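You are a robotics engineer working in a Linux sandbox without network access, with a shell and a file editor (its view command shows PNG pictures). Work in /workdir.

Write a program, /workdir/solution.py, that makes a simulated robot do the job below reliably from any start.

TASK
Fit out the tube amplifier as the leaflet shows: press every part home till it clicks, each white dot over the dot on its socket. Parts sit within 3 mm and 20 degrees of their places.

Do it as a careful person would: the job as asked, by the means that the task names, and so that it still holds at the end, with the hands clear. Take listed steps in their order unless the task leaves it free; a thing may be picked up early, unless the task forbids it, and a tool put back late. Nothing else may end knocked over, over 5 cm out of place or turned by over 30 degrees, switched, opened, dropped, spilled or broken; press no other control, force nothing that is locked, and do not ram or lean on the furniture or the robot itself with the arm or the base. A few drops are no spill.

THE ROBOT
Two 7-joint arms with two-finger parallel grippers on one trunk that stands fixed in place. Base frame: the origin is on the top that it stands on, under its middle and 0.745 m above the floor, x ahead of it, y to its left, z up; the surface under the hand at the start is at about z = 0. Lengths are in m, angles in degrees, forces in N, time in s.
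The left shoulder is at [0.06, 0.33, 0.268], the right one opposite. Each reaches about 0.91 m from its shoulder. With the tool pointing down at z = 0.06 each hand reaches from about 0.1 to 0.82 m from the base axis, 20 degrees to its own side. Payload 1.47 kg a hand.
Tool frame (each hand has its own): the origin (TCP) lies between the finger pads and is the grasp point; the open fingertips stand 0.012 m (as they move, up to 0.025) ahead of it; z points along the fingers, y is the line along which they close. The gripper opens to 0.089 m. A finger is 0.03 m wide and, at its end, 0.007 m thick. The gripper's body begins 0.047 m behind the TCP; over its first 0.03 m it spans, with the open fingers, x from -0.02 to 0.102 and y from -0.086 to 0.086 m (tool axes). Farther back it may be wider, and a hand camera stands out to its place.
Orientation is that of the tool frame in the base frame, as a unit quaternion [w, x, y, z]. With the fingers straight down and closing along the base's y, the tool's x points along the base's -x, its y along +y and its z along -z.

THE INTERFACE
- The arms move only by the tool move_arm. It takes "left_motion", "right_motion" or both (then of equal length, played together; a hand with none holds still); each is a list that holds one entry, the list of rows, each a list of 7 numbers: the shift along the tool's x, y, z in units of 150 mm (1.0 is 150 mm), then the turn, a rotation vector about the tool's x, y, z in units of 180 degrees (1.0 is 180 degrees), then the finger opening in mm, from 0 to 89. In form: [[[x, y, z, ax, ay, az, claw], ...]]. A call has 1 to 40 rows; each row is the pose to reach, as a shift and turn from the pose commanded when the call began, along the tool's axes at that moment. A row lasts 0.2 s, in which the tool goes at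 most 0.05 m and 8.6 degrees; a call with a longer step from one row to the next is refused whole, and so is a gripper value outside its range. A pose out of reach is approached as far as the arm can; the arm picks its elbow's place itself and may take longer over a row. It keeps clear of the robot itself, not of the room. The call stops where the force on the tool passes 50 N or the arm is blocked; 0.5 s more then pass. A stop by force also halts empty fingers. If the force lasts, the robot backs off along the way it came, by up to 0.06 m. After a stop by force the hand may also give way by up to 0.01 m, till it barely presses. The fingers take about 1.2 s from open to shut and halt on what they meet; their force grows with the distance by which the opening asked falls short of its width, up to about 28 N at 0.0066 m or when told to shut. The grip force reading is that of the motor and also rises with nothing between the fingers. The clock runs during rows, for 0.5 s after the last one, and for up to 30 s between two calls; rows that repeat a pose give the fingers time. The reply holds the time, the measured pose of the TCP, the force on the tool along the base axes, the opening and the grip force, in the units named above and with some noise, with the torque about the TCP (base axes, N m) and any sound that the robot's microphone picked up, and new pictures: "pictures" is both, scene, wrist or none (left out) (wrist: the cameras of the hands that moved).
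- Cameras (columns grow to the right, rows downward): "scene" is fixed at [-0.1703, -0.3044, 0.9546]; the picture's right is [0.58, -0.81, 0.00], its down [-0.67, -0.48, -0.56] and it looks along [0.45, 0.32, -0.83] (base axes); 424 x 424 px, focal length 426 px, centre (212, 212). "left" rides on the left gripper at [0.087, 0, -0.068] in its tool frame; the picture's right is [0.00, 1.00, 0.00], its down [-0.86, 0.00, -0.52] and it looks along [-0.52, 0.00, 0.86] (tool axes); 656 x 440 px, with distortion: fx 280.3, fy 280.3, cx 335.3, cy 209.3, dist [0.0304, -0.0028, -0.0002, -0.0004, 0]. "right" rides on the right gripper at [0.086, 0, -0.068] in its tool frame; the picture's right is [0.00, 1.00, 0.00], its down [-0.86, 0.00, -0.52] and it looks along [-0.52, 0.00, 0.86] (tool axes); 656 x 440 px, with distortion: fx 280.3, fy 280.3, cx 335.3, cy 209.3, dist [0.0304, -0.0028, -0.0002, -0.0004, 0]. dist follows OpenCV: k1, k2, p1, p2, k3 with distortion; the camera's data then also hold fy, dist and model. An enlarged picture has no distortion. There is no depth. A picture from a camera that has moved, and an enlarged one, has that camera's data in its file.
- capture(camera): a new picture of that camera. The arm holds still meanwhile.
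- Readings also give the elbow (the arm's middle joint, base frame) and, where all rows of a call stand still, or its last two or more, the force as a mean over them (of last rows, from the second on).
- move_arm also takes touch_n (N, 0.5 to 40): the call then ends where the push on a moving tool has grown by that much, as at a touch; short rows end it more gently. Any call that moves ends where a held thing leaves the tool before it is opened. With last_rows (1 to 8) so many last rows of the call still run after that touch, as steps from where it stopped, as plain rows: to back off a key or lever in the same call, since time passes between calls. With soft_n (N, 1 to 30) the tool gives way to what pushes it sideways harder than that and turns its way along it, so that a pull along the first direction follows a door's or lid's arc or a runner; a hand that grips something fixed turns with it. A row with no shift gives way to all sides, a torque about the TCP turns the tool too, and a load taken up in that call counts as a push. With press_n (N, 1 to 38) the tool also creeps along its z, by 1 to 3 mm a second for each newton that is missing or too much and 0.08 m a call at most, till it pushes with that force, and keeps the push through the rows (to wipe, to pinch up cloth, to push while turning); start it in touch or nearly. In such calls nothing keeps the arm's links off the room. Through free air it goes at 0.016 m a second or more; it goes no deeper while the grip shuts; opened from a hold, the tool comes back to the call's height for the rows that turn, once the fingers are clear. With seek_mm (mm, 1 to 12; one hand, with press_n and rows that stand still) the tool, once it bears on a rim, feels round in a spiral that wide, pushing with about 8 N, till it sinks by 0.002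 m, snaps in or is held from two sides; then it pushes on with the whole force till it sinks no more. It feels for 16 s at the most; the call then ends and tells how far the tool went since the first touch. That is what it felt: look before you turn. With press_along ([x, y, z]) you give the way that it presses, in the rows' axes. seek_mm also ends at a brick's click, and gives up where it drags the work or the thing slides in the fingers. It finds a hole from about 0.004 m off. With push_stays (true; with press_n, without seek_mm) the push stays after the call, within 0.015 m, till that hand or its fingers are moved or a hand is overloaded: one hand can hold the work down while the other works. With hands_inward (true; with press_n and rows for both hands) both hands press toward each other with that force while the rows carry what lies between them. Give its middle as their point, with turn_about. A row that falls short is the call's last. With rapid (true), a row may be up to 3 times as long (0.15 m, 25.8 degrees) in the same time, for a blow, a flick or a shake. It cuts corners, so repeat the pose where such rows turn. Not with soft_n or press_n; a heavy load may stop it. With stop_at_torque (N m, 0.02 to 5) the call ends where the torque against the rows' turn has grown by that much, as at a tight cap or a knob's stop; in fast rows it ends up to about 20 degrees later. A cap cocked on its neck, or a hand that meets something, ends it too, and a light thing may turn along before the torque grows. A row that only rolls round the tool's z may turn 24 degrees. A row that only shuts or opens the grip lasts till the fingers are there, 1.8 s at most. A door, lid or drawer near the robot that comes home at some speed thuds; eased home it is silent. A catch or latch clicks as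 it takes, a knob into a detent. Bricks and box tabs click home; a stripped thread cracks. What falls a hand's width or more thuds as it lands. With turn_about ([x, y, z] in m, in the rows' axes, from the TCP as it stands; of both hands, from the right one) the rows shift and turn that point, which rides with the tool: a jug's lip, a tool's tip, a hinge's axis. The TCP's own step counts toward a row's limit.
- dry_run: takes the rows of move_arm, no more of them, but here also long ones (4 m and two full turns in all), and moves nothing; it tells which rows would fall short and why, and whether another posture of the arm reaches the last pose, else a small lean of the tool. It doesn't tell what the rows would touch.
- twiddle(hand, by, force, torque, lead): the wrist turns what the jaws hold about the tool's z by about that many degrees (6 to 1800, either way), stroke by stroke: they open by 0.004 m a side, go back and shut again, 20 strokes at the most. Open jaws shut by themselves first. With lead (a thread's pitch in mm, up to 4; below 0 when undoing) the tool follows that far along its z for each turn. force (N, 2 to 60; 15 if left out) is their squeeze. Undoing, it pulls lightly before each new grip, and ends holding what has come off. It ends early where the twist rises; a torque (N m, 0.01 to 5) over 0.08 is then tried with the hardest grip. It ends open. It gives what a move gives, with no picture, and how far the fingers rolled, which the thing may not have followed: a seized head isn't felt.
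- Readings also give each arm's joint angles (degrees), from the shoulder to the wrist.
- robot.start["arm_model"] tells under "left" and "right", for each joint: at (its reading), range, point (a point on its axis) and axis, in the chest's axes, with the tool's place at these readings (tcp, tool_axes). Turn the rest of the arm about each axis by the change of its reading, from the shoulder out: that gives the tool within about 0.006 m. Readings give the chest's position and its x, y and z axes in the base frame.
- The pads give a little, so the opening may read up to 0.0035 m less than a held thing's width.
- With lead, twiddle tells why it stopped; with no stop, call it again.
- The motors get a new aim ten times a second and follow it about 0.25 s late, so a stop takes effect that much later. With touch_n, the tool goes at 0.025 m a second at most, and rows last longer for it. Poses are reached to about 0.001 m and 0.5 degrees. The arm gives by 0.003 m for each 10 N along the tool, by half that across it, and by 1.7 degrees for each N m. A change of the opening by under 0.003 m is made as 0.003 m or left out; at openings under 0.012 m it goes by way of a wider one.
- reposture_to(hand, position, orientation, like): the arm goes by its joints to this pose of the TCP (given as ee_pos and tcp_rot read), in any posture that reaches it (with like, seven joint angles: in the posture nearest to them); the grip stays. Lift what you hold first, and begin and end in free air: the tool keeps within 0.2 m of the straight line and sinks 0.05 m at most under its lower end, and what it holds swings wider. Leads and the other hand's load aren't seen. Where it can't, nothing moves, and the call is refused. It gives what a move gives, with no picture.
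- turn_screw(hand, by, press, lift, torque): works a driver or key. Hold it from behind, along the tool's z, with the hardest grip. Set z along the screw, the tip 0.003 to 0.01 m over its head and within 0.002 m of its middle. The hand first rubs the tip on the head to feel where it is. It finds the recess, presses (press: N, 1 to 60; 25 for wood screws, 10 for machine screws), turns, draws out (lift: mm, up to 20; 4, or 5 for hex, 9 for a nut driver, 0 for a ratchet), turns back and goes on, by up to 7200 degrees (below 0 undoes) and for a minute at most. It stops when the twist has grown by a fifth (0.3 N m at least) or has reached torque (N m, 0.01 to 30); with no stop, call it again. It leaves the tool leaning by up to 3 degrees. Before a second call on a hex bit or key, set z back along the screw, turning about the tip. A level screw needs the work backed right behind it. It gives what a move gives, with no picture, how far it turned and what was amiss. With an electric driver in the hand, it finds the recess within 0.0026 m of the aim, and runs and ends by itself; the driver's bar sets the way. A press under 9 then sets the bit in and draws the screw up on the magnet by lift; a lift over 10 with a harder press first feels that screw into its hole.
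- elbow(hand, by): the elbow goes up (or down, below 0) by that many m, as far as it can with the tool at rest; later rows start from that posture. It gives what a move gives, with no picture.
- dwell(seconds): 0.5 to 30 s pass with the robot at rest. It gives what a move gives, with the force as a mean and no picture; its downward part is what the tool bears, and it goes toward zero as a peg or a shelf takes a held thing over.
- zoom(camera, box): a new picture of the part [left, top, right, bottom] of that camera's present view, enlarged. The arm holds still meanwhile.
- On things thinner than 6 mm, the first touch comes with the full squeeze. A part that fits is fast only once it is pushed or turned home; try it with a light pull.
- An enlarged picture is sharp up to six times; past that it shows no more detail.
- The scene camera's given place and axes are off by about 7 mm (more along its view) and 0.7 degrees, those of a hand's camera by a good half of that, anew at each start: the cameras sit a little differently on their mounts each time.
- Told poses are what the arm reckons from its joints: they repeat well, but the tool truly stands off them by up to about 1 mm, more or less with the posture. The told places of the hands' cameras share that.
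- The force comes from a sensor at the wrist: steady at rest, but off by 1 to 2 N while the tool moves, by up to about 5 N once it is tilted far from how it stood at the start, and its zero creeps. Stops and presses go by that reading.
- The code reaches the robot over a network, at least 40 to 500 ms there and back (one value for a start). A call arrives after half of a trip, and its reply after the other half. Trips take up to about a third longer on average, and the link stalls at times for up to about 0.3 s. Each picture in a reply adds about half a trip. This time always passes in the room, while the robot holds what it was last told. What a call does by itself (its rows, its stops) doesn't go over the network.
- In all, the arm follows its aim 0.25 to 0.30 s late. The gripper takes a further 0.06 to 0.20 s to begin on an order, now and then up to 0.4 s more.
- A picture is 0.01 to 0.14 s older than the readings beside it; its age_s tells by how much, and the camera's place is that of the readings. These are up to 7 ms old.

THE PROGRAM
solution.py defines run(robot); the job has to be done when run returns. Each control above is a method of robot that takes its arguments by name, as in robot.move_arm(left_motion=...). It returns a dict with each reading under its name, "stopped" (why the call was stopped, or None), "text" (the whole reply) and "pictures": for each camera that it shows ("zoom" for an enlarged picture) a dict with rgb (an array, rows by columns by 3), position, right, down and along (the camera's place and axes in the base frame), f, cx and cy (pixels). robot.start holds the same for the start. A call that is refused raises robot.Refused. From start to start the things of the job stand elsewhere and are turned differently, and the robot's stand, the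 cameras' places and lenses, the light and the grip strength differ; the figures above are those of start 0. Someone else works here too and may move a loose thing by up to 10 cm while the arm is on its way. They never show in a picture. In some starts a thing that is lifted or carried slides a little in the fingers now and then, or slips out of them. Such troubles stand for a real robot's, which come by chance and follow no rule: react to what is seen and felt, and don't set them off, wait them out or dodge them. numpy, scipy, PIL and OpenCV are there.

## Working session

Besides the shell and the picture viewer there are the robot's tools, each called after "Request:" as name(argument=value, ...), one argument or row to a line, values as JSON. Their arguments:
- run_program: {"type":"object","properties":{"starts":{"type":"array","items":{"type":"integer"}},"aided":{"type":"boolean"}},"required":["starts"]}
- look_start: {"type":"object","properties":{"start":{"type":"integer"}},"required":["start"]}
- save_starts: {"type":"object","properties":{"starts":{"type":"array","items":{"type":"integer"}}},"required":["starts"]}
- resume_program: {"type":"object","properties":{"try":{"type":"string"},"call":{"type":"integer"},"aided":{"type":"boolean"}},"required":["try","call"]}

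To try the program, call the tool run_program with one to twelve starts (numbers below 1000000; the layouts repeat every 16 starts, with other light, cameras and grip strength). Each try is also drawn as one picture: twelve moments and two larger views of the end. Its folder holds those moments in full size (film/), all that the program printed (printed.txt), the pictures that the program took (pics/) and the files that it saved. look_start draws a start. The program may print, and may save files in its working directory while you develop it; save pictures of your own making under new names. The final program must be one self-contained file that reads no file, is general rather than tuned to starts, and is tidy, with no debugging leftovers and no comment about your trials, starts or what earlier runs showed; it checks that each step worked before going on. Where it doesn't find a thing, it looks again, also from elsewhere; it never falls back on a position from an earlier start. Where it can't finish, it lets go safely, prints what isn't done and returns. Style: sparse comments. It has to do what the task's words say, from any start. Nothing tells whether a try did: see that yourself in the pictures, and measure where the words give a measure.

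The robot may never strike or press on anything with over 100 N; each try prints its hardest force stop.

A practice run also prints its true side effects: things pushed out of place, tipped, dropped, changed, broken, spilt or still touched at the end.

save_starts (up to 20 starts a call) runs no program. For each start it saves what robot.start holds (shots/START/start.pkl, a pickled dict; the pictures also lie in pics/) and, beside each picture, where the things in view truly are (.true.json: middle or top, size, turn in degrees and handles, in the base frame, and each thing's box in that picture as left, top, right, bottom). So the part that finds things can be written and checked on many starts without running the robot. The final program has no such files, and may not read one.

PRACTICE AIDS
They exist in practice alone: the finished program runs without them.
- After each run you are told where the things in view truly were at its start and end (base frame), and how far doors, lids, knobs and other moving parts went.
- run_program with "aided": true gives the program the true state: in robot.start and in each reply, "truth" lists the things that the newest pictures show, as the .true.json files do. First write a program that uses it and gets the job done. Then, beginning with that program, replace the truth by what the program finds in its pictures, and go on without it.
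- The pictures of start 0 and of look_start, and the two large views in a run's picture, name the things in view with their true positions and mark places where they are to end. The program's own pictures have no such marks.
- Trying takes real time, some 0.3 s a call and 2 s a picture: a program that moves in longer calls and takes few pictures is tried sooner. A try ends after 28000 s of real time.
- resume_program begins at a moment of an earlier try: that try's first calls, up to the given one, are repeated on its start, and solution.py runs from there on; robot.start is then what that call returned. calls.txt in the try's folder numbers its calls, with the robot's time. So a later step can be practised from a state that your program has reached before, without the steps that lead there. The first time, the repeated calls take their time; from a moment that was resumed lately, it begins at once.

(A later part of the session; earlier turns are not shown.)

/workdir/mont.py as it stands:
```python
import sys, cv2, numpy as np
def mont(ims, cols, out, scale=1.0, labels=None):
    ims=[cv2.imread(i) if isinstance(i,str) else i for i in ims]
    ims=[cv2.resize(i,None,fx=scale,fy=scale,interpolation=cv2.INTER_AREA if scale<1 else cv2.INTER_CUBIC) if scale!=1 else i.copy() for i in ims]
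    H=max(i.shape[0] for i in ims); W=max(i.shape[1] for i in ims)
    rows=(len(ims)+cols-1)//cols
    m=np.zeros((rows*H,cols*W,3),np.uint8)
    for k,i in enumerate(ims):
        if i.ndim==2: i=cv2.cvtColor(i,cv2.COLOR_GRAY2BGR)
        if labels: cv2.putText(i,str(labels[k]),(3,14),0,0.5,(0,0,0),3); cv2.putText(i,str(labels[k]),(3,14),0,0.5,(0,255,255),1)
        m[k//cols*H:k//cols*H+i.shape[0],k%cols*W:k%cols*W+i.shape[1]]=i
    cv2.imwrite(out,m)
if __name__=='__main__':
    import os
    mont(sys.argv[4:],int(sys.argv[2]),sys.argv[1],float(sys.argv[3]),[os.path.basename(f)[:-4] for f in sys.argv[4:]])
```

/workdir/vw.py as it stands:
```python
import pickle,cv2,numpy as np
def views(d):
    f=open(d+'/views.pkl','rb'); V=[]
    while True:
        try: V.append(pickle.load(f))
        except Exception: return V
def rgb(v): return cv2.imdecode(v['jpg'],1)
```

View /workdir/tmp/m.png

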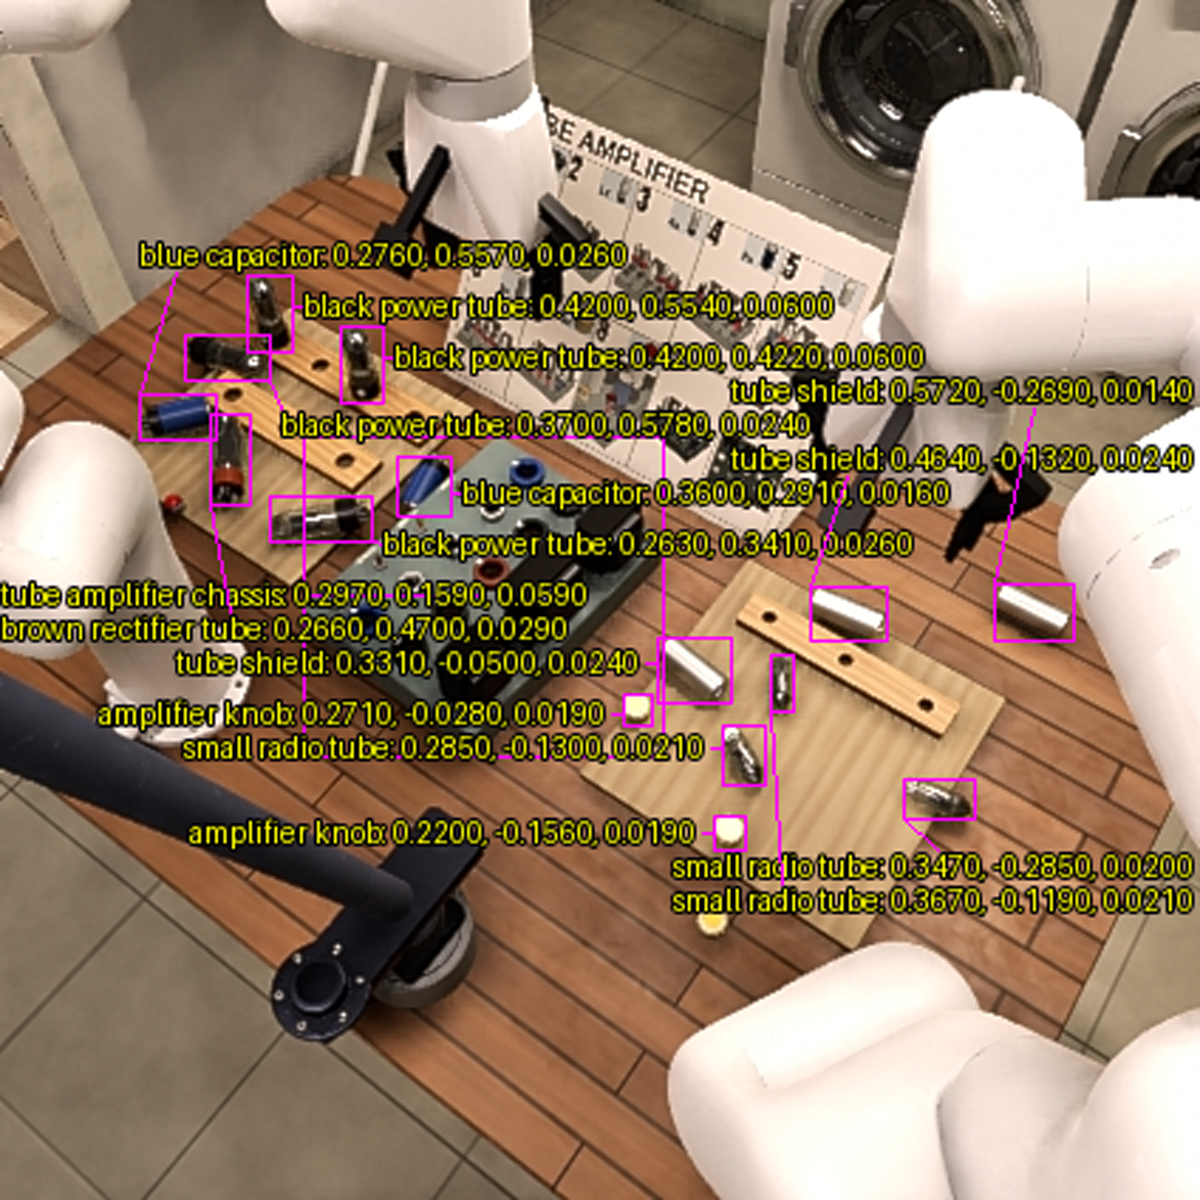

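```bash
cd /workdir
grep -n -B7 -A8 "left the tool" runs/020_start54/log.txt runs/020_start4[89]/log.txt runs/020_start51/log.txt runs/018*/log.txt | cut -c1-230 | sed 's/runs.0..*log.txt//' | head -70; grep -h "SLID \[" runs/020_*/log.txt | head -60 | cut -c1-60 | column -c 200; tail -1 tmp/net5.log
```

```text
-38-[116 160s] fetch power tube
-39-[121 168s]     fixtures [(np.float64(0.93), 612, np.float64(0.9)), (np.float64(0.97), 578, np.float64(0.5)), (np.float64(0.96), 44, np.float64(4.7)), (np.float64(0.0), 0, np.float64(0.0))]
-40-[121 168s] take left [317. 290.  60.] 
-41-[126 176s]     grip crown cost 0.0 lean 6 w 28.4 open 44 F [-0.3  0.4 -0.1]
-42-[126 176s]     before true-est [ 0.8  3.9 -2.1] tilt 0 6 yaw -47.0 -28
-43-[127 177s]     width 28.4 force [-0.5  0.4  0.4]
-44-[128 179s] inspect left
:45:[129 180s]    STOPPED stopped in row 5 (left hand): the held thing left the tool; the commanded pose is now the measured one
-46-[129 180s] SETBACK the left hand stopped short
-47-[129 180s] inspect left
-48-[130 181s] SETBACK the power tube slipped out of the fingers
-49-[130 181s] survey
-50-[169 226s] found 16 lacking 0 [np.float64(0.91), np.float64(0.03), np.float64(0.36), np.float64(0.67)]
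-51-[169 226s] fetch power tube
-52-[174 235s]     fixtures [(np.float64(0.7), 185, np.float64(1.2)), (np.float64(0.0), 2, np.float64(0.0)), (np.float64(0.38), 547, np.float64(0.4)), (np.float64(0.0), 0, np.float64(0.0))]
-53-[174 235s] take left [366. 460.  61.] 
-54-[179 242s]     grip crown cost 0.0 lean 1 w 28.4 open 44 F [-0.1  0.3  0. ]
-55-[179 242s]     before true-est [ 1.  -0.3 -0.4] tilt 0 1 yaw -85.0 -121
-56-[180 243s]     width 29.2 force [-0.1  0.1  0.3]
-57-[181 245s] inspect left
:58:[182 247s]    STOPPED stopped in row 5 (left hand): the held thing left the tool; the commanded pose is now the measured one
-59-[182 247s] SETBACK the left hand stopped short
-60-[182 247s] inspect left
-61-[183 248s] SETBACK the power tube slipped out of the fingers
-62-[183 248s] survey
-63-[221 293s] found 16 lacking 0 [np.float64(0.92), np.float64(0.97), np.float64(0.97), np.float64(0.68)]
-64-[221 293s] fetch power tube
-65-[226 304s]     fixtures [(np.float64(0.86), 419, np.float64(0.6)), (np.float64(0.91), 10, np.float64(2.9)), (np.float64(0.95), 664, np.float64(0.4)), (np.float64(0.0), 0, np.float64(0.0))]
-66-[226 304s] take left [309. 290.  61.] 
--
-3-[38 63s] fetch rectifier tube
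-4-[45 78s]     fixtures [(np.float64(0.93), 551, np.float64(0.4)), (np.float64(0.94), 16, np.float64(0.5)), (np.float64(0.95), 416, np.float64(0.3)), (np.float64(0.0), 0, np.float64(0.0))]
-5-[45 78s] take left [295. 356.  30.] 
-6-[50 91s]     grip waist cost 0.3 lean 1 w 31.3 open 47 F [ 0.2 -0.2  0.5]
-7-[50 91s]     before true-est [ 0.1 -0.2 -0.5] tilt 87 89 yaw 11.0 178
-8-[51 93s]     width 32.4 force [ 0.1 -0.2  0.6]
-9-[52 95s] pass_over left
:10:[53 97s]    STOPPED stopped in row 4 (left hand): the held thing left the tool; the commanded pose is now the measured one
-11-[53 97s] SETBACK the left hand stopped short
-12-[54 99s] pass_over left
-13-[55 101s] SETBACK the rectifier tube slipped out of the fingers
-14-[55 101s] survey
-15-[93 160s] found 17 lacking 0 [np.float64(0.93), np.float64(0.96), np.float64(0.94), np.float64(0.81)]
-16-[93 160s] fetch rectifier tube
-17-[101 177s]     fixtures [(np.float64(0.83), 604, np.float64(1.1)), (np.float64(0.92), 24, np.float64(2.1)), (np.float64(0.81), 450, np.float64(1.5)), (np.float64(0.15), 32, np.float64(4.0))]
-18-[101 177s] take left [134. 411.  20.] 
33500 [0.5013 0.1128 0.0714 0.0694] 2510bash: column: command not found
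```

```bash
cd /workdir && python3 - <<'E'
import vw,cv2,numpy as np,glob,os
for d,a,b,name in (('runs/020_start54',120,230,'power'),('runs/020_start49',45,110,'rectifier')):
    V=vw.views(d); last=None
    for v in V:
        if a<=v['n']<=b:
            T=[(tuple(t['centre']),t['tilt']) for t in v['truth'] if name in t['name']]
            new=[t for t in T if last is None or t not in last]; last=(last or set())|set(T)
            if new: print(v['n'],new)
print(os.listdir('runs/020_start54'))
E
sed -n 126,132p runs/020_start54/calls.txt; grep -c . runs/020_start54/printed.txt; grep -h "SLID \[" runs/020_*/log.txt | sed 's/.*SLID//' | head -70 | tr '\n' ' '; grep -c "left the tool" runs/020_*/log.txt runs/018*/log.txt; grep -c "take " runs/020_*/log.txt runs/018*/log.txt
```

```text
121 [((0.367, 0.46, 0.06), 0), ((0.556, 0.287, 0.016), 91), ((0.318, 0.294, 0.058), 0), ((0.459, 0.17, 0.016), 91)]
133 [((0.315, 0.287, 0.058), 0)]
186 [((0.257, 0.598, 0.016), 91)]
45 [((0.295, 0.356, 0.029), 87)]
58 [((0.135, 0.412, 0.019), 87)]
['log.txt', 'film', 'calls.txt', 'views.pkl', 'moves.txt', 'solution.py', 'printed.txt', 'pics', 'film.png']
126 175.6 s move_arm
127 176.9 s move_arm
128 178.8 s move_arm
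129 180.3 s move_arm
130 181.2 s move_arm
131 183.1 s reposture_to
132 185.2 s move_arm
1
 [-0.1 -2.2 -1.8]  [-1.7  3.2 -1.8]  [ 0.2 -3.  -2.1]  [-0.3 -2.2  3.6]  [ 0.1 -2.   2. ]  [ -0.1  -9.3 -20.2]  [-1.3 -1.1 -1.1]  [-0.9  2.1 -3.3]  [-0.9  0.8 -1.8]  [ 0.8 -1.3 -2.1]  [ 1.   2.1 -0.3]  [ 0.3  1.  -3.1]  [ 0.5  0.1 -2. ]  [-1.3 -1.9 -1.6]  [-0.3 -1.8 -0.8]  [-0.9 -1.1 -1.6]  [ 0.4  2.2 -1.5]  [-2.2 -2.5 -0.9]  [-1.6 -2.6 -0.9] runs/020_start48/log.txt:0
runs/020_start49/log.txt:1
runs/020_start51/log.txt:0
runs/020_start54/log.txt:2
runs/018_start0/log.txt:0
runs/018_start1/log.txt:0
runs/020_start48/log.txt:26
runs/020_start49/log.txt:32
runs/020_start51/log.txt:45
runs/020_start54/log.txt:133
runs/018_start0/log.txt:9
runs/018_start1/log.txt:2
```

```bash
cd /workdir && sed -n 18,50p runs/020_start49/log.txt | cut -c1-200; cat tmp/plan.py; cat tmp/evs.py; cat dev.py | head -60
```

```text
[101 177s] take left [134. 411.  20.] 
[107 192s]     grip waist cost 0.6 lean 25 w 31.9 open 48 F [-0.1  0.5  0. ]
[107 192s]     before true-est [ 0.7  1.2 -0.4] tilt 87 90 yaw 174.0 171
[108 194s]     width 32.8 force [0.  0.3 0.6]
[109 196s] pass_over left
[115 206s]     confirm [-2.2 -4.4  9.  -5.2 13.6 -2.7] 0.18 0.23
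[115 206s]     pred true-est [ -0.1  -9.3 -20.2] tilt 83 45 yaw -168.0 180
[115 206s]     SLID tilt 37.912451780865716 38.0
[115 206s]     SLID [ -0.1  -9.3 -20.2]
[115 206s] SETBACK askew
[115 206s] pass_over left
[121 217s]     confirm [-1.3 -2.3  6.7 -4.1  7.   4.7] 0.32 0.24
[121 217s]     pred true-est [0.1 0.5 0.4] tilt 45 45 yaw -113.0 -160
[123 224s]     grip crown cost 0.0 lean 45 w 38.8 open 55 F [ 0.3 -0.2  0.4]
[123 224s]     before true-est [0.2 0.2 0.5] tilt 45 45 yaw -113.0 -160
[124 226s]     width 38.8 force [-0.1  1.2  2.2]
[126 232s] inspect right 
[140 258s]     measure [ 0.1  0.4 -7.2 -0.2  0.4 -7.2] 0.5 275
[140 258s]     pred true-est [-0.6 -1.   0.5] tilt 45 45 yaw 86.0 42
[140 258s]     dot 51 22
[141 258s] press_home right
[145 268s]     chassis [-0.2  0.2  0. ] 0.87 534
[145 268s]     hover true-est [ 0.5 -0.6  0.2] tilt 1 0 yaw -85.0 -90
[146 271s]     seat (0, 0.008) bias [ 0.2  0.5 -0.5] tool x 39 chassis -91
[173 314s]     probe
        (0, 0) z 48.7 F [-0.2  0.   0.4] T [ 40. -40. -10.]
        (1.3, 0) z 48.4 F [-2.8  1.2 -0.1] T [ 70. 120. -10.]
        (2.6, 0) z 52.6 F [-1.8  0.6  0. ] T [ 60. 140. -20.]
        (0, 2.6) z 54.0 F [-0.6 -1.1  0.2] T [-80.  50. -10.]
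        (0, 1.3) z 53.3 F [-0.4 -0.7 -0.1] T [-20.  10.   0.]
        (-1.3, 0) z 49.1 F [ 2.4 -1.1  0.1] T [ -20. -150.  -20.]
        (-2.6, 0) z 53.8 F [ 2.2 -0.7  0.9] T [ -70. -120.  -10.]
        (0, -2.6) z 54.9 F [0.3 1.  0.7] T [ 80. -80. -20.]
import sys; sys.path.insert(0,'/workdir')
from raster import *; import time
for k in map(int,sys.argv[1:]):
    d=loadc(RUNS[k]); fx,parts=layout(k)
    things=[Thing(s,P) for s,P in fx+[(CHASSIS,d['C'])]]+[Thing(PEDESTAL,Pose(np.array([.06,y,0]))) for y in(.33,-.33)]
    parts=sorted([Thing([kd],P) for kd,P in parts],key=lambda t:t.kind.label); out=[]
    for i,p in enumerate(parts):
        others=things+parts[i+1:]
        t=time.process_time(); c,g=best_grip(p,others); t=time.process_time()-t
        if c>2.2 or t>2.5:
            if g is None: print(k,p.kind.name,p.middle.round(2),'NONE',round(t,1)); continue
            T=p.pose@g.tool; cl=Clutter(others).clearance(body(g.opening),g.approach(p.pose))
            print(k,p.kind.name,p.middle.round(2),f'tilt {p.tilt:.0f} cost {c:.1f} {g.use} lean {angle(T.axis,-Z):.0f} pitch {90-angle(g.tool.axis,-Z):.0f} flip {g.tool.R[2,0]:.1f} s {g.tool.p[2]*1000:.0f} w {g.width*1000:.0f} open {g.opening*1000:.0f} clear {cl*1000:.1f} t {t:.1f}')
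import sys; sys.path.insert(0,'/workdir')
from raster import *; import time
def compare(found,parts,tag,views):
    found=list(found); errs=[]
    for kd,P in parts:
        m=P.apply([0,0,kd.length/2]); c=[(np.linalg.norm(f.middle-m),i) for i,f in enumerate(found)]
        if not c or min(c)[0]>.02: print(tag,'MISSING',kd.name,m.round(2)); continue
        f=found.pop(min(c)[1]); e=min(c)[0]*1000; a=angle(f.pose.axis,P.axis); errs.append((e,min(a,180-a)))
        if f.kind is not kd or e>4 or a>(8 if kd.waists else 15): print(tag,kd.name,'as',f.kind.name,m.round(2),f'err {e:.1f} ang {a:.0f} sup {f.support:.2f} sense {sense(f,views):.2f}')
    for f in found: print(tag,'EXTRA',f.kind.name,f.middle.round(3),f'sup {f.support:.2f} n {f.matched}')
    return np.array(errs)
if __name__=='__main__':
  for n in map(int,sys.argv[1:]):
    d=load(RUNS[n]); C=loadc(RUNS[n])['C']; fx,parts=layout(n%16); V=d['survey']; t0=time.process_time()
    for v in V: study(v)
    t1=time.process_time()
    ch=Thing(CHASSIS,locate(CHASSIS,V,range(0,360,5))); b1=Thing(TUBE_BOARD,locate(TUBE_BOARD,V,range(0,360,5))); b2=Thing(SMALL_BOARD,locate(SMALL_BOARD,V,range(0,360,5),[b1])); lf=Thing(LEAFLET,locate(LEAFLET_FOOT,V,range(-130,-49,4)))
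    F=[ch,b1,b2,lf]; t2=time.process_time()
    fit(F,V,(16,10,6,4),(.006,.012)); t3=time.process_time()
    found=find_parts(V); t4=time.process_time(); fit(found,V,(10,8,5)); fit(F+found,V,(5,3,3),(.006,.012)); t5=time.process_time()
    e=compare(found,parts,n,V)
    print(n,'fix',*['%.1f/%.1f/%.2f'%(1000*t.pose.gap(P)[0],t.pose.gap(P)[1],t.support) for t,P in zip(F,[C]+[p for _,p in fx])],'parts',np.median(e,0).round(1),'t',np.diff([t0,t1,t2,t3,t4,t5]).round(1))
import pickle, glob, numpy as np, cv2
import lib
from lib import *
from mont import mont
np.set_printoptions(precision=4,suppress=True,linewidth=170)
def mkview(d):
    v=View.__new__(View); v.__dict__.update(d); v.told=Pose(*d['told']); v.pose=v.told; v.tool=Pose(*d['tool']); v.cache={}
    return v
def load(path):
    d=pickle.load(open(path+'/data.pkl','rb'))
    for k in ('survey','chassis'): d[k]=[mkview(x) for x in d[k]]
    return d
def bgr(im): return np.ascontiguousarray(im[:,:,::-1])
RUNS=sorted(glob.glob('/workdir/runs/007_*')+glob.glob('/workdir/runs/008_*'),key=lambda p:int(p.split('start')[-1])%16)
def ortho(v,P,z,x0,x1,y0,y1,res,img=None):
    xs=np.arange(x0,x1,res); ys=np.arange(y1,y0,-res)
    g=np.stack([*np.meshgrid(xs,ys),np.full((len(ys),len(xs)),z)],-1)
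    u=v.project(P.apply(g)).astype(np.float32)
    return cv2.remap(v.rgb if img is None else img,u[...,0],u[...,1],cv2.INTER_CUBIC)
def chpose(d):
    ch=[t for t in d['truth'] if t['name'].endswith('chassis')][0]
    return Pose(np.array([*ch['centre'][:2],0]),turn(Z,ch['yaw']))
def loadc(r):
    d=load(r); x=pickle.load(open('/workdir/tmp/calib.pkl','rb'))[r]
    for v in d['survey']+d['chassis']:
        t=x[3:9] if v.hand=='left' else x[9:15]
        v.pose=v.told@Pose(t[:3],rodrigues(t[3:]))
    C0=chpose(d); d['C']=Pose(C0.p+[x[0],x[1],0],C0.R@turn(Z,x[2])); return d
def PP(x): return Pose(np.array([x[0],x[1],0]),turn(Z,x[2]))
def wire(im,v,pose,box,col=(0,255,0)):
    u=v.project(pose.apply(box.corners))
    for i in range(8):
        for b in (1,2,4):
            if not i&b: cv2.line(im,tuple((u[i]*16).astype(int).tolist()),tuple((u[i|b]*16).astype(int).tolist()),col,1,cv2.LINE_AA,4)
def mkview(d):
    v=View.__new__(View); v.__dict__.update(d); v.told=Pose(*d['told']); v.pose=v.told; v.tool=Pose(*d['tool']); v.cache={}
    if 'jpg' in d: v.rgb=cv2.imdecode(d['jpg'],1)
    return v
def load(path):
    d=pickle.load(open(path+'/data.pkl','rb'))
    for k in ('survey','chassis','close'): d[k]=[mkview(x) for x in d.get(k,[])]
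    return d
RUNS+=sorted(glob.glob('/workdir/runs/015_*')+glob.glob('/workdir/runs/016_*'),key=lambda p:int(p.split('start')[-1])%16)
def loadc(r):
    d=load(r); x=pickle.load(open('/workdir/tmp/calib.pkl','rb'))[r]
    for v in d['survey']+d['chassis']+d['close']:
        t=x[3:9] if v.hand=='left' else x[9:15]
        v.pose=v.told@Pose(t[:3],rodrigues(t[3:]))
    C0=chpose(d); d['C']=Pose(C0.p+[x[0],x[1],0],C0.R@turn(Z,x[2])); return d
def hull(im,v,pts,col=(0,255,0)):
    c=v.pose.local(pts); pts=pts[c[:,2]>.005]
    if len(pts)<3: return
    h=cv2.convexHull((np.clip(v.project(pts),-5000,5000)*16).astype(np.int32)); cv2.polylines(im,[h],True,col,1,cv2.LINE_AA,4)
```

```bash
cd /workdir && tail -12 runs/020_start54/log.txt | cut -c1-200; grep -h -A12 "press_home" runs/020_start4[89]/log.txt | grep -A3 -i "enter" | grep -B2 -A1 "thumb" | cut -c1-250 | head -30; grep -h -B6 "thumb False False" runs/020_start4[89]/log.txt runs/020_start54/log.txt | grep -v "enter\|(" | cut -c1-220 | tail -32; tail -1 tmp/net5.log
```

```text
        (2.6, 0) z 56.8 F [-3.1  0.   1.3] T [60. 90. 20.]
        (0, 2.6) z 57.3 F [-0.7 -0.6  0.7] T [ 60. -10.  10.]
        (0, 1.3) z 49.7 F [-0.3 -2.8  0.9] T [-30.  10.   0.]
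        (-1.3, 0) z 55.3 F [ 0.1 -0.3 -0.1] T [70. 10. 20.]
        (-2.6, 0) z 57.3 F [ 0.1 -0.1  0.9] T [ 50. -50.   0.]
        (0, -2.6) z 57.2 F [-0.4  0.2  0.9] T [10. 20.  0.]
        (0, -1.3) z 57.1 F [ 0.1 -0.1  0.5] T [50. 20.  0.]
[3505 5374s]     enter [0.  1.3 0. ] False 49.8 [-0.8 -2.4  0.2] [-50.  20. -10.]
[3506 5377s]     push False 49.0 [-0.7 -1.4  1.8]
[3509 5380s]     unsnapped true-est [-0.2  0.6  3. ] tilt 0 0 yaw 170.0 -91
[3511 5386s]     thumb False False [ 0.5 -1.4  4.1] [-0.8  0.9  4. ]
[3513 5387s]     home true-est [-0.2 -0.4  3. ] tilt 0 0 yaw 171.0 -91
[1022 1916s]     push False 46.2:0/2 46.1:5/1 46.1:9/2 46.2:12/3 46.1:13/2 46.1:19/5 46.0:21/6 44.8:23/6 42.5:22/5 40.3:21/6 39.8:23/7 37.5:22/6 36.8:23/6 35.1:23/6 32.8:22/6 32.3:23/7 30.6:22/7 30.1:28/12
[1025 1919s]     unsnapped true-est [0.3 0.5 3. ] tilt 0 0 yaw 104.0 -91
[1027 1927s]     thumb False False [ 2.8 -3.7  3.4] [1.2 0.5 1.7]
--
[848 1554s]     thumb False False [  1.2  -2.7 -14.1] [-10.4  -0.7  24.6]
--
[956 1796s]     push False 46.5:1/1 46.4:5/2 46.3:7/2 46.2:12/4 46.1:14/5 45.2:16/7 44.9:19/8 44.9:23/8 40.5:16/5 40.4:20/8 40.3:22/9 38.8:22/8 35.5:20/8 35.4:23/9 34.5:23/10 29.4:14/6 29.4:18/7 29.4:23/10 28.7:25/11 27.
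[959 1799s]     unsnapped true-est [-0.2 -0.5  3. ] tilt 0 0 yaw 104.0 -91
[961 1806s]     thumb False False [ 3.1 -4.1  3.7] [2.1 0.2 1.3]
--
[1000 1882s]     chassis [ 0.9 -1.   0. ] 0.6 378
[1000 1882s]     hover true-est [0.2 0.5 0.1] tilt 1 0 yaw 105.0 -151
[1022 1916s]     push False 46.2:0/2 46.1:5/1 46.1:9/2 46.2:12/3 46.1:13/2 46.1:19/5 46.0:21/6 44.8:23/6 42.5:22/5 40.3:21/6 39.8:23/7 37.5:22/6 36.8:23/6 35.1:23/6 32.8:22/6 32.3:23/7 30.6:22/7 30.1:28/12
[1025 1919s]     unsnapped true-est [0.3 0.5 3. ] tilt 0 0 yaw 104.0 -91
[1027 1927s]     thumb False False [ 2.8 -3.7  3.4] [1.2 0.5 1.7]
--
[1119 2086s]     push False 106.2:-0/0 104.1:-0/0 103.1:-0/0 100.9:-0/0 99.7:-0/0 97.3:-0/0 96.5:-0/0 95.4:-0/0 94.2:-0/0 91.9:-0/1 90.7:-0/0 89.8:-0/0 89.8:3/1 89.6:5/1 89.1:7/3 89.1:11/4 89.0:13/3 89.0:18/6 88.9:19/6 8
[1120 2088s]     heard: thud
[1122 2090s]     unsnapped true-est [ -0.2 -55.5   3. ] tilt 0 0 yaw 104.0 -91
[1124 2098s]     thumb False False [  0.3  -2.2 -18.8] [-9.1  0.7 16.2]
--
[1223 2259s]     push False 58.8:-1/4 58.4:1/3 57.7:2/4 52.6:-5/8 52.5:-3/7 52.5:1/4 52.4:3/3 52.3:7/1 52.3:9/2 52.2:14/5 52.1:16/7 52.1:18/8 52.0:22/11 52.0:24/12 51.9:28/14
[1226 2263s]     unsnapped true-est [0.3 0.1 3.5] tilt 0 0 yaw -112.0 -91
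[1228 2271s]     thumb False False [-0.3  2.2  5.2] [-1.  -0.2  3.5]
--
[503 698s]     push False 47.9 [-0.2  0.8  0.8]
[506 701s]     unsnapped true-est [ 2.8 -4.3  3.5] tilt 9 0 yaw -93.0 -91
[508 708s]     thumb False False [ 4.6 -9.4  7.1] [-0.8  1.6  3.4]
--
[585 813s]     push False 43.9 [ 0.3 -0.3  0.2]
[588 816s]     unsnapped true-est [-0.8  2.7  1.5] tilt 6 0 yaw -93.0 -91
[590 822s]     thumb False False [4.1 1.2 2.7] [-0.4 -1.   1.8]
--
[3506 5377s]     push False 49.0 [-0.7 -1.4  1.8]
[3509 5380s]     unsnapped true-est [-0.2  0.6  3. ] tilt 0 0 yaw 170.0 -91
[3511 5386s]     thumb False False [ 0.5 -1.4  4.1] [-0.8  0.9  4. ]
35500 [0.4931 0.1129 0.069  0.0638] 2677
```

```bash
cd /workdir && tail -3 tmp/net5.log; ls; wc -l src/*.py exp/*.py
```

```text
35000 [0.4802 0.1099 0.0691 0.0674] 2635
35500 [0.4931 0.1129 0.069  0.0638] 2677
36000 [0.4898 0.1112 0.068  0.0664] 2717
__pycache__
bg.py
build.py
dev.py
ds
exp
label0.py
label1.py
lib.py
mkds.py
mont.py
pack.py
pics
raster.py
refine.py
runs
shots
solution.py
src
start0
tmp
train.py
vw.py
  113 src/a_base.py
  197 src/b_arm.py
  162 src/c_shapes.py
  346 src/d_sight.py
  188 src/e_grips.py
   86 src/f_bench.py
  369 src/g_job.py
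   26 exp/c1.py
   33 exp/collect.py
   45 exp/collect2.py
   25 exp/common.py
   26 exp/d1.py
   56 exp/harness.py
   54 exp/m1.py
   84 exp/m2.py
   17 exp/res.py
   45 exp/t1.py
   13 exp/t2.py
   10 exp/t3.py
    7 exp/t4.py
   12 exp/t5.py
   16 exp/t6.py
 1930 total
```

```bash
cd /workdir && cat src/a_base.py src/b_arm.py
```

```text
"""Fit out the tube amplifier: find the parts, stand them up between the two hands, press them home."""
import base64
import contextlib
import copy
import functools
import itertools
import lzma
import re
from dataclasses import dataclass, field, replace

import cv2
import numpy as np
from scipy.linalg import block_diag
from scipy.spatial import ConvexHull
from scipy.spatial.transform import Rotation

X, Y, Z = np.eye(3)
DOWN = np.diag([-1.0, 1.0, -1.0])
OPEN = 0.089


class Setback(Exception):
    """A step did not work out; the caller looks again and retries."""


class Moved(Setback):
    """Things are no longer where they were seen; the whole table has to be looked over."""


def unit(v):
    v = np.asarray(v, float)
    return v / max(np.linalg.norm(v), 1e-12)


def cross(a, b):
    return np.array([a[1] * b[2] - a[2] * b[1], a[2] * b[0] - a[0] * b[2], a[0] * b[1] - a[1] * b[0]])


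def rodrigues(w):
    return cv2.Rodrigues(np.asarray(w, float))[0]


def rotvec(R):
    return Rotation.from_matrix(R).as_rotvec()


def turn(axis, degrees):
    return rodrigues(unit(axis) * np.radians(degrees))


def wrap(degrees):
    return (degrees + 180.0) % 360.0 - 180.0


def heading(v):
    return float(np.degrees(np.arctan2(v[1], v[0])))


def level(degrees):
    return np.array([np.cos(np.radians(degrees)), np.sin(np.radians(degrees)), 0.0])


def angle(a, b):
    return float(np.degrees(np.arccos(np.clip(unit(a) @ unit(b), -1, 1))))


def swing(a, b):
    """Rotation vector of the shortest turn from direction a to direction b."""
    return unit(cross(a, b)) * np.radians(angle(a, b))


def frame(z, x):
    z = unit(z)
    x = unit(x - (x @ z) * z)
    return np.column_stack([x, cross(z, x), z])


def pointing_down(camera_side):
    return frame(-Z, level(camera_side))


@dataclass
class Pose:
    p: np.ndarray = field(default_factory=lambda: np.zeros(3))
    R: np.ndarray = field(default_factory=lambda: np.eye(3))

    def __matmul__(self, other):
        return Pose(self.p + self.R @ other.p, self.R @ other.R)

    def inverse(self):
        return Pose(-self.R.T @ self.p, self.R.T)

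    def apply(self, points):
        return np.asarray(points) @ self.R.T + self.p

    def local(self, points):
        return (np.asarray(points) - self.p) @ self.R

    def shifted(self, by):
        return Pose(self.p + by, self.R)

    def advanced(self, by):
        return self.shifted(by * self.axis)

    def rolled(self, degrees):
        return Pose(self.p, self.R @ turn(Z, degrees))

    def gap(self, other):
        return np.linalg.norm(self.p - other.p), np.degrees(np.linalg.norm(rotvec(self.R.T @ other.R)))

    @property
    def axis(self):
        return self.R[:, 2]


# ---------------------------------------------------------------- arms

class Chain:
    """Kinematics of one arm."""

    def __init__(self, model, chest):
        self.chest = chest
        self.at = np.radians(model["at"])
        self.low, self.high = np.radians(model["range"]).T
        self.points = np.array(model["point"])
        self.axes = np.array([unit(a) for a in model["axis"]])
        self.tool = Pose(np.array(model["tcp"]), np.array(model["tool_axes"]).T)
        self.shoulder = chest.apply(self.points[0])

    def forward(self, q):
        R, p = self.chest.R, self.chest.p
        points, axes = np.empty((7, 3)), np.empty((7, 3))
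        for i in range(7):
            points[i], axes[i] = R @ self.points[i] + p, R @ self.axes[i]
            R = R @ rodrigues(self.axes[i] * (q[i] - self.at[i]))
            p = points[i] - R @ self.points[i]
        return Pose(p, R) @ self.tool, points, axes

    def converge(self, q, goal, locked=None):
        """The joint angles near q that put the tool at the goal, or None."""
        for _ in range(25):
            tool, points, axes = self.forward(q)
            error = np.r_[goal.p - tool.p, 0.25 * cv2.Rodrigues(goal.R @ tool.R.T)[0].ravel()]
            if np.abs(error).max() < 0.001:
                return q
            J = np.vstack([np.cross(axes, tool.p - points).T, 0.25 * axes.T]) * (np.arange(7) != locked)
            move = J.T @ np.linalg.solve(J @ J.T + 1e-4 * np.eye(6), error)
            q = q + move * min(1.0, 0.4 / max(np.abs(move).max(), 1e-9))
        return None

    def solve(self, goal):
        """The posture that has the elbow on top, or as near that as the wrist's range allows."""
        q = np.radians([heading(goal.p - 0.25 * goal.axis - self.shoulder) * self.axes[0, 2], -10, 0, 100, 0, 90, 0])
        tool, _, axes = self.forward(q)
        q[6] = np.radians(heading(tool.R.T @ goal.R[:, 0])) * (axes[6] @ tool.axis)
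        q = self.converge(q, goal, locked=2)
        if q is None:
            return None
        wrist = wrap(np.degrees(q[6]))
        q[6] = np.radians(np.clip(wrist, -168, 168))
        return q if abs(wrist) <= 168 else self.converge(q, goal, locked=6)

    def follow(self, q, poses):
        """The posture at the end of a short path that starts from q."""
        for pose in poses:
            q = None if q is None else self.converge(q, pose)
        return q

    def strain(self, q):
        """Grows as a joint nears its end, the elbow straightens or it swings aside."""
        if q is None:
            return np.inf
        room = np.degrees(np.minimum(q - self.low, self.high - q))
        room[3] = min(room[3] * 2, np.degrees(q[3]) - 20)
        return float(np.sum(np.clip(1 - room / 20, 0, None) ** 2) + q[2] ** 2) if room.min() > 2 else np.inf


def between(a, b, stride=0.04, twist=8.0):
    """Evenly spaced poses that lead from a to b."""
    step = rotvec(a.R.T @ b.R)
    count = int(np.ceil(max(np.linalg.norm(b.p - a.p) / stride, np.degrees(np.linalg.norm(step)) / twist, 1)))
    return [Pose(a.p + t * (b.p - a.p), a.R @ rodrigues(t * step)) for t in np.arange(1, count + 1) / count]


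class View:
    """An undistorted picture with its camera."""

    def __init__(self, picture, hand=None, tool=None):
        self.hand, self.tool = hand, tool
        self.rgb = np.ascontiguousarray(picture["rgb"][:, :, :3])
        self.f = float(picture["f"])
        self.centre = np.array([picture["cx"], picture["cy"]], float) - 0.5
        if "dist" in picture:
            K = np.array([[self.f, 0, self.centre[0]], [0, picture.get("fy", self.f), self.centre[1]], [0, 0, 1]])
            plain = K.copy()
            plain[1, 1] = self.f
            maps = cv2.initUndistortRectifyMap(K, np.asarray(picture["dist"], float), None, plain,
                                               self.rgb.shape[1::-1], cv2.CV_32FC1)
            self.rgb = cv2.remap(self.rgb, *maps, cv2.INTER_CUBIC, borderMode=cv2.BORDER_REPLICATE)
        self.told = Pose(np.array(picture["position"], float),
                         frame(np.array(picture["along"]), np.array(picture["right"])))
        self.pose = self.told
        self.size = np.array(self.rgb.shape[1::-1])

    def project(self, points):
        c = self.pose.local(points)
        return self.centre + self.f * c[..., :2] / np.maximum(c[..., 2:], 1e-3)

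    def rays(self, pixels):
        d = (np.asarray(pixels, float) - self.centre) / self.f
        return np.concatenate([d, np.ones(d.shape[:-1] + (1,))], -1) @ self.pose.R.T

    def within(self, frame_):
        """The same picture with its camera given in another frame."""
        view = copy.copy(self)
        view.pose = frame_.inverse() @ self.pose
        return view

    def inside(self, pixels, margin=0):
        return np.all((pixels >= margin) & (pixels <= self.size - 1 - margin), -1)


class Hand:
    """One arm with its gripper and camera."""

    def __init__(self, robot, name):
        start = robot.start
        self.robot, self.name = robot, name
        self.side = 1 if name == "left" else -1
        self.chain = Chain(start["arm_model"][name],
                           Pose(np.array(start["chest position"]), np.array(start["chest axes"]).T))
        self.asked, self.snapped = OPEN, False
        self.read(start)
        self.aim = self.tool
        self.mount = self.tool.inverse() @ View(start["pictures"][name]).told
        self.trim = Pose()
        self.held = self.grip = self.sight = None

    def read(self, reply):
        w, x, y, z = reply[self.name + "_tcp_rot"]
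        self.tool = Pose(np.array(reply[self.name + "_ee_pos"], float), Rotation.from_quat([x, y, z, w]).as_matrix())
        self.q = np.radians(reply[self.name + "_joint angles"])
        self.force = np.array(reply[self.name + "_contact_force"], float)
        self.torque = np.array(reply[self.name + "_moment"], float)
        self.width = float(reply[self.name + "_grip_width"])
        self.snapped |= bool(re.search("heard:.*(snap|click)", reply["text"]))

    def arrive(self, reply, goal):
        """Take in the reply to a move and tell whether the goal was reached."""
        self.read(reply)
        off, turned = self.tool.gap(goal)
        arrived = not reply["stopped"] and off < 0.012 and turned < 3
        self.aim = goal if arrived else self.tool
        return arrived

    def move(self, goal, opening=None, stride=0.03, **options):
        """One straight move; tells whether it got to the goal."""
        poses = between(self.aim, goal, max(stride, self.aim.gap(goal)[0] / 38))
        steps = [self.aim.inverse() @ pose for pose in poses + [goal] * (len(poses) > 1)]
        self.asked = self.asked if opening is None else float(np.clip(opening, 0, OPEN))
        rows = [[*map(float, step.p / 0.15), *map(float, rotvec(step.R) / np.pi), 1000 * self.asked] for step in steps]
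        return self.arrive(self.robot.move_arm(**{self.name + "_motion": [rows]}, **options), goal)

    def go(self, goal, opening=None):
        if not self.move(goal, opening) or self.tool.gap(goal)[0] > 0.004:
            self.aim = self.tool
            raise Setback(f"the {self.name} hand stopped short")

    def feel(self, goal, force, stride=0.002):
        """Move straight to the goal or till the push grows by force; tells whether something was met."""
        return not self.move(goal, stride=stride, touch_n=force)

    def jaws(self, opening):
        self.move(self.aim, opening)

    def swing_to(self, goal, posture):
        """Go by the joints; tells whether the robot accepted the way."""
        x, y, z, w = Rotation.from_matrix(goal.R).as_quat().tolist()
        try:
            reply = self.robot.reposture_to(hand=self.name, position=goal.p.tolist(), orientation=[w, x, y, z],
                                            like=np.degrees(posture).tolist())
        except self.robot.Refused:
            return False
        if not self.arrive(reply, goal):
            raise Setback(f"the {self.name} hand stopped on its way")
        return True

    def roll_to(self, wrist):
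        """Turn the last joint alone to that angle."""
        posture = np.r_[self.q[:6], np.radians(wrist)]
        tool, _, axes = self.chain.forward(self.q)
        if not self.swing_to(self.aim.rolled((wrist - np.degrees(self.q[6])) * (axes[6] @ tool.axis)), posture):
            raise Setback(f"the {self.name} hand cannot roll here")

    def effort(self, *poses):
        """The cost of going to the first pose and on through the others."""
        q = self.chain.solve(poses[0])
        if q is None:
            return np.inf
        return max(self.chain.strain(self.chain.follow(q, [pose])) for pose in poses) + np.abs(q - self.q).max() / 8

    def camera_at(self, eye, target, side):
        """Tool pose that puts the camera at eye, on the given side of the tool, with target clear of the fingers."""
        sight = frame(target - eye, cross(Z, -level(side)))
        return Pose(np.asarray(eye, float), sight @ turn(X, -12)) @ self.mount.inverse()

    def capture(self):
        view = View(self.robot.capture(camera=self.name)["pictures"][self.name], self.name, self.tool)
        view.pose = view.told @ self.trim
        return study(view)
```

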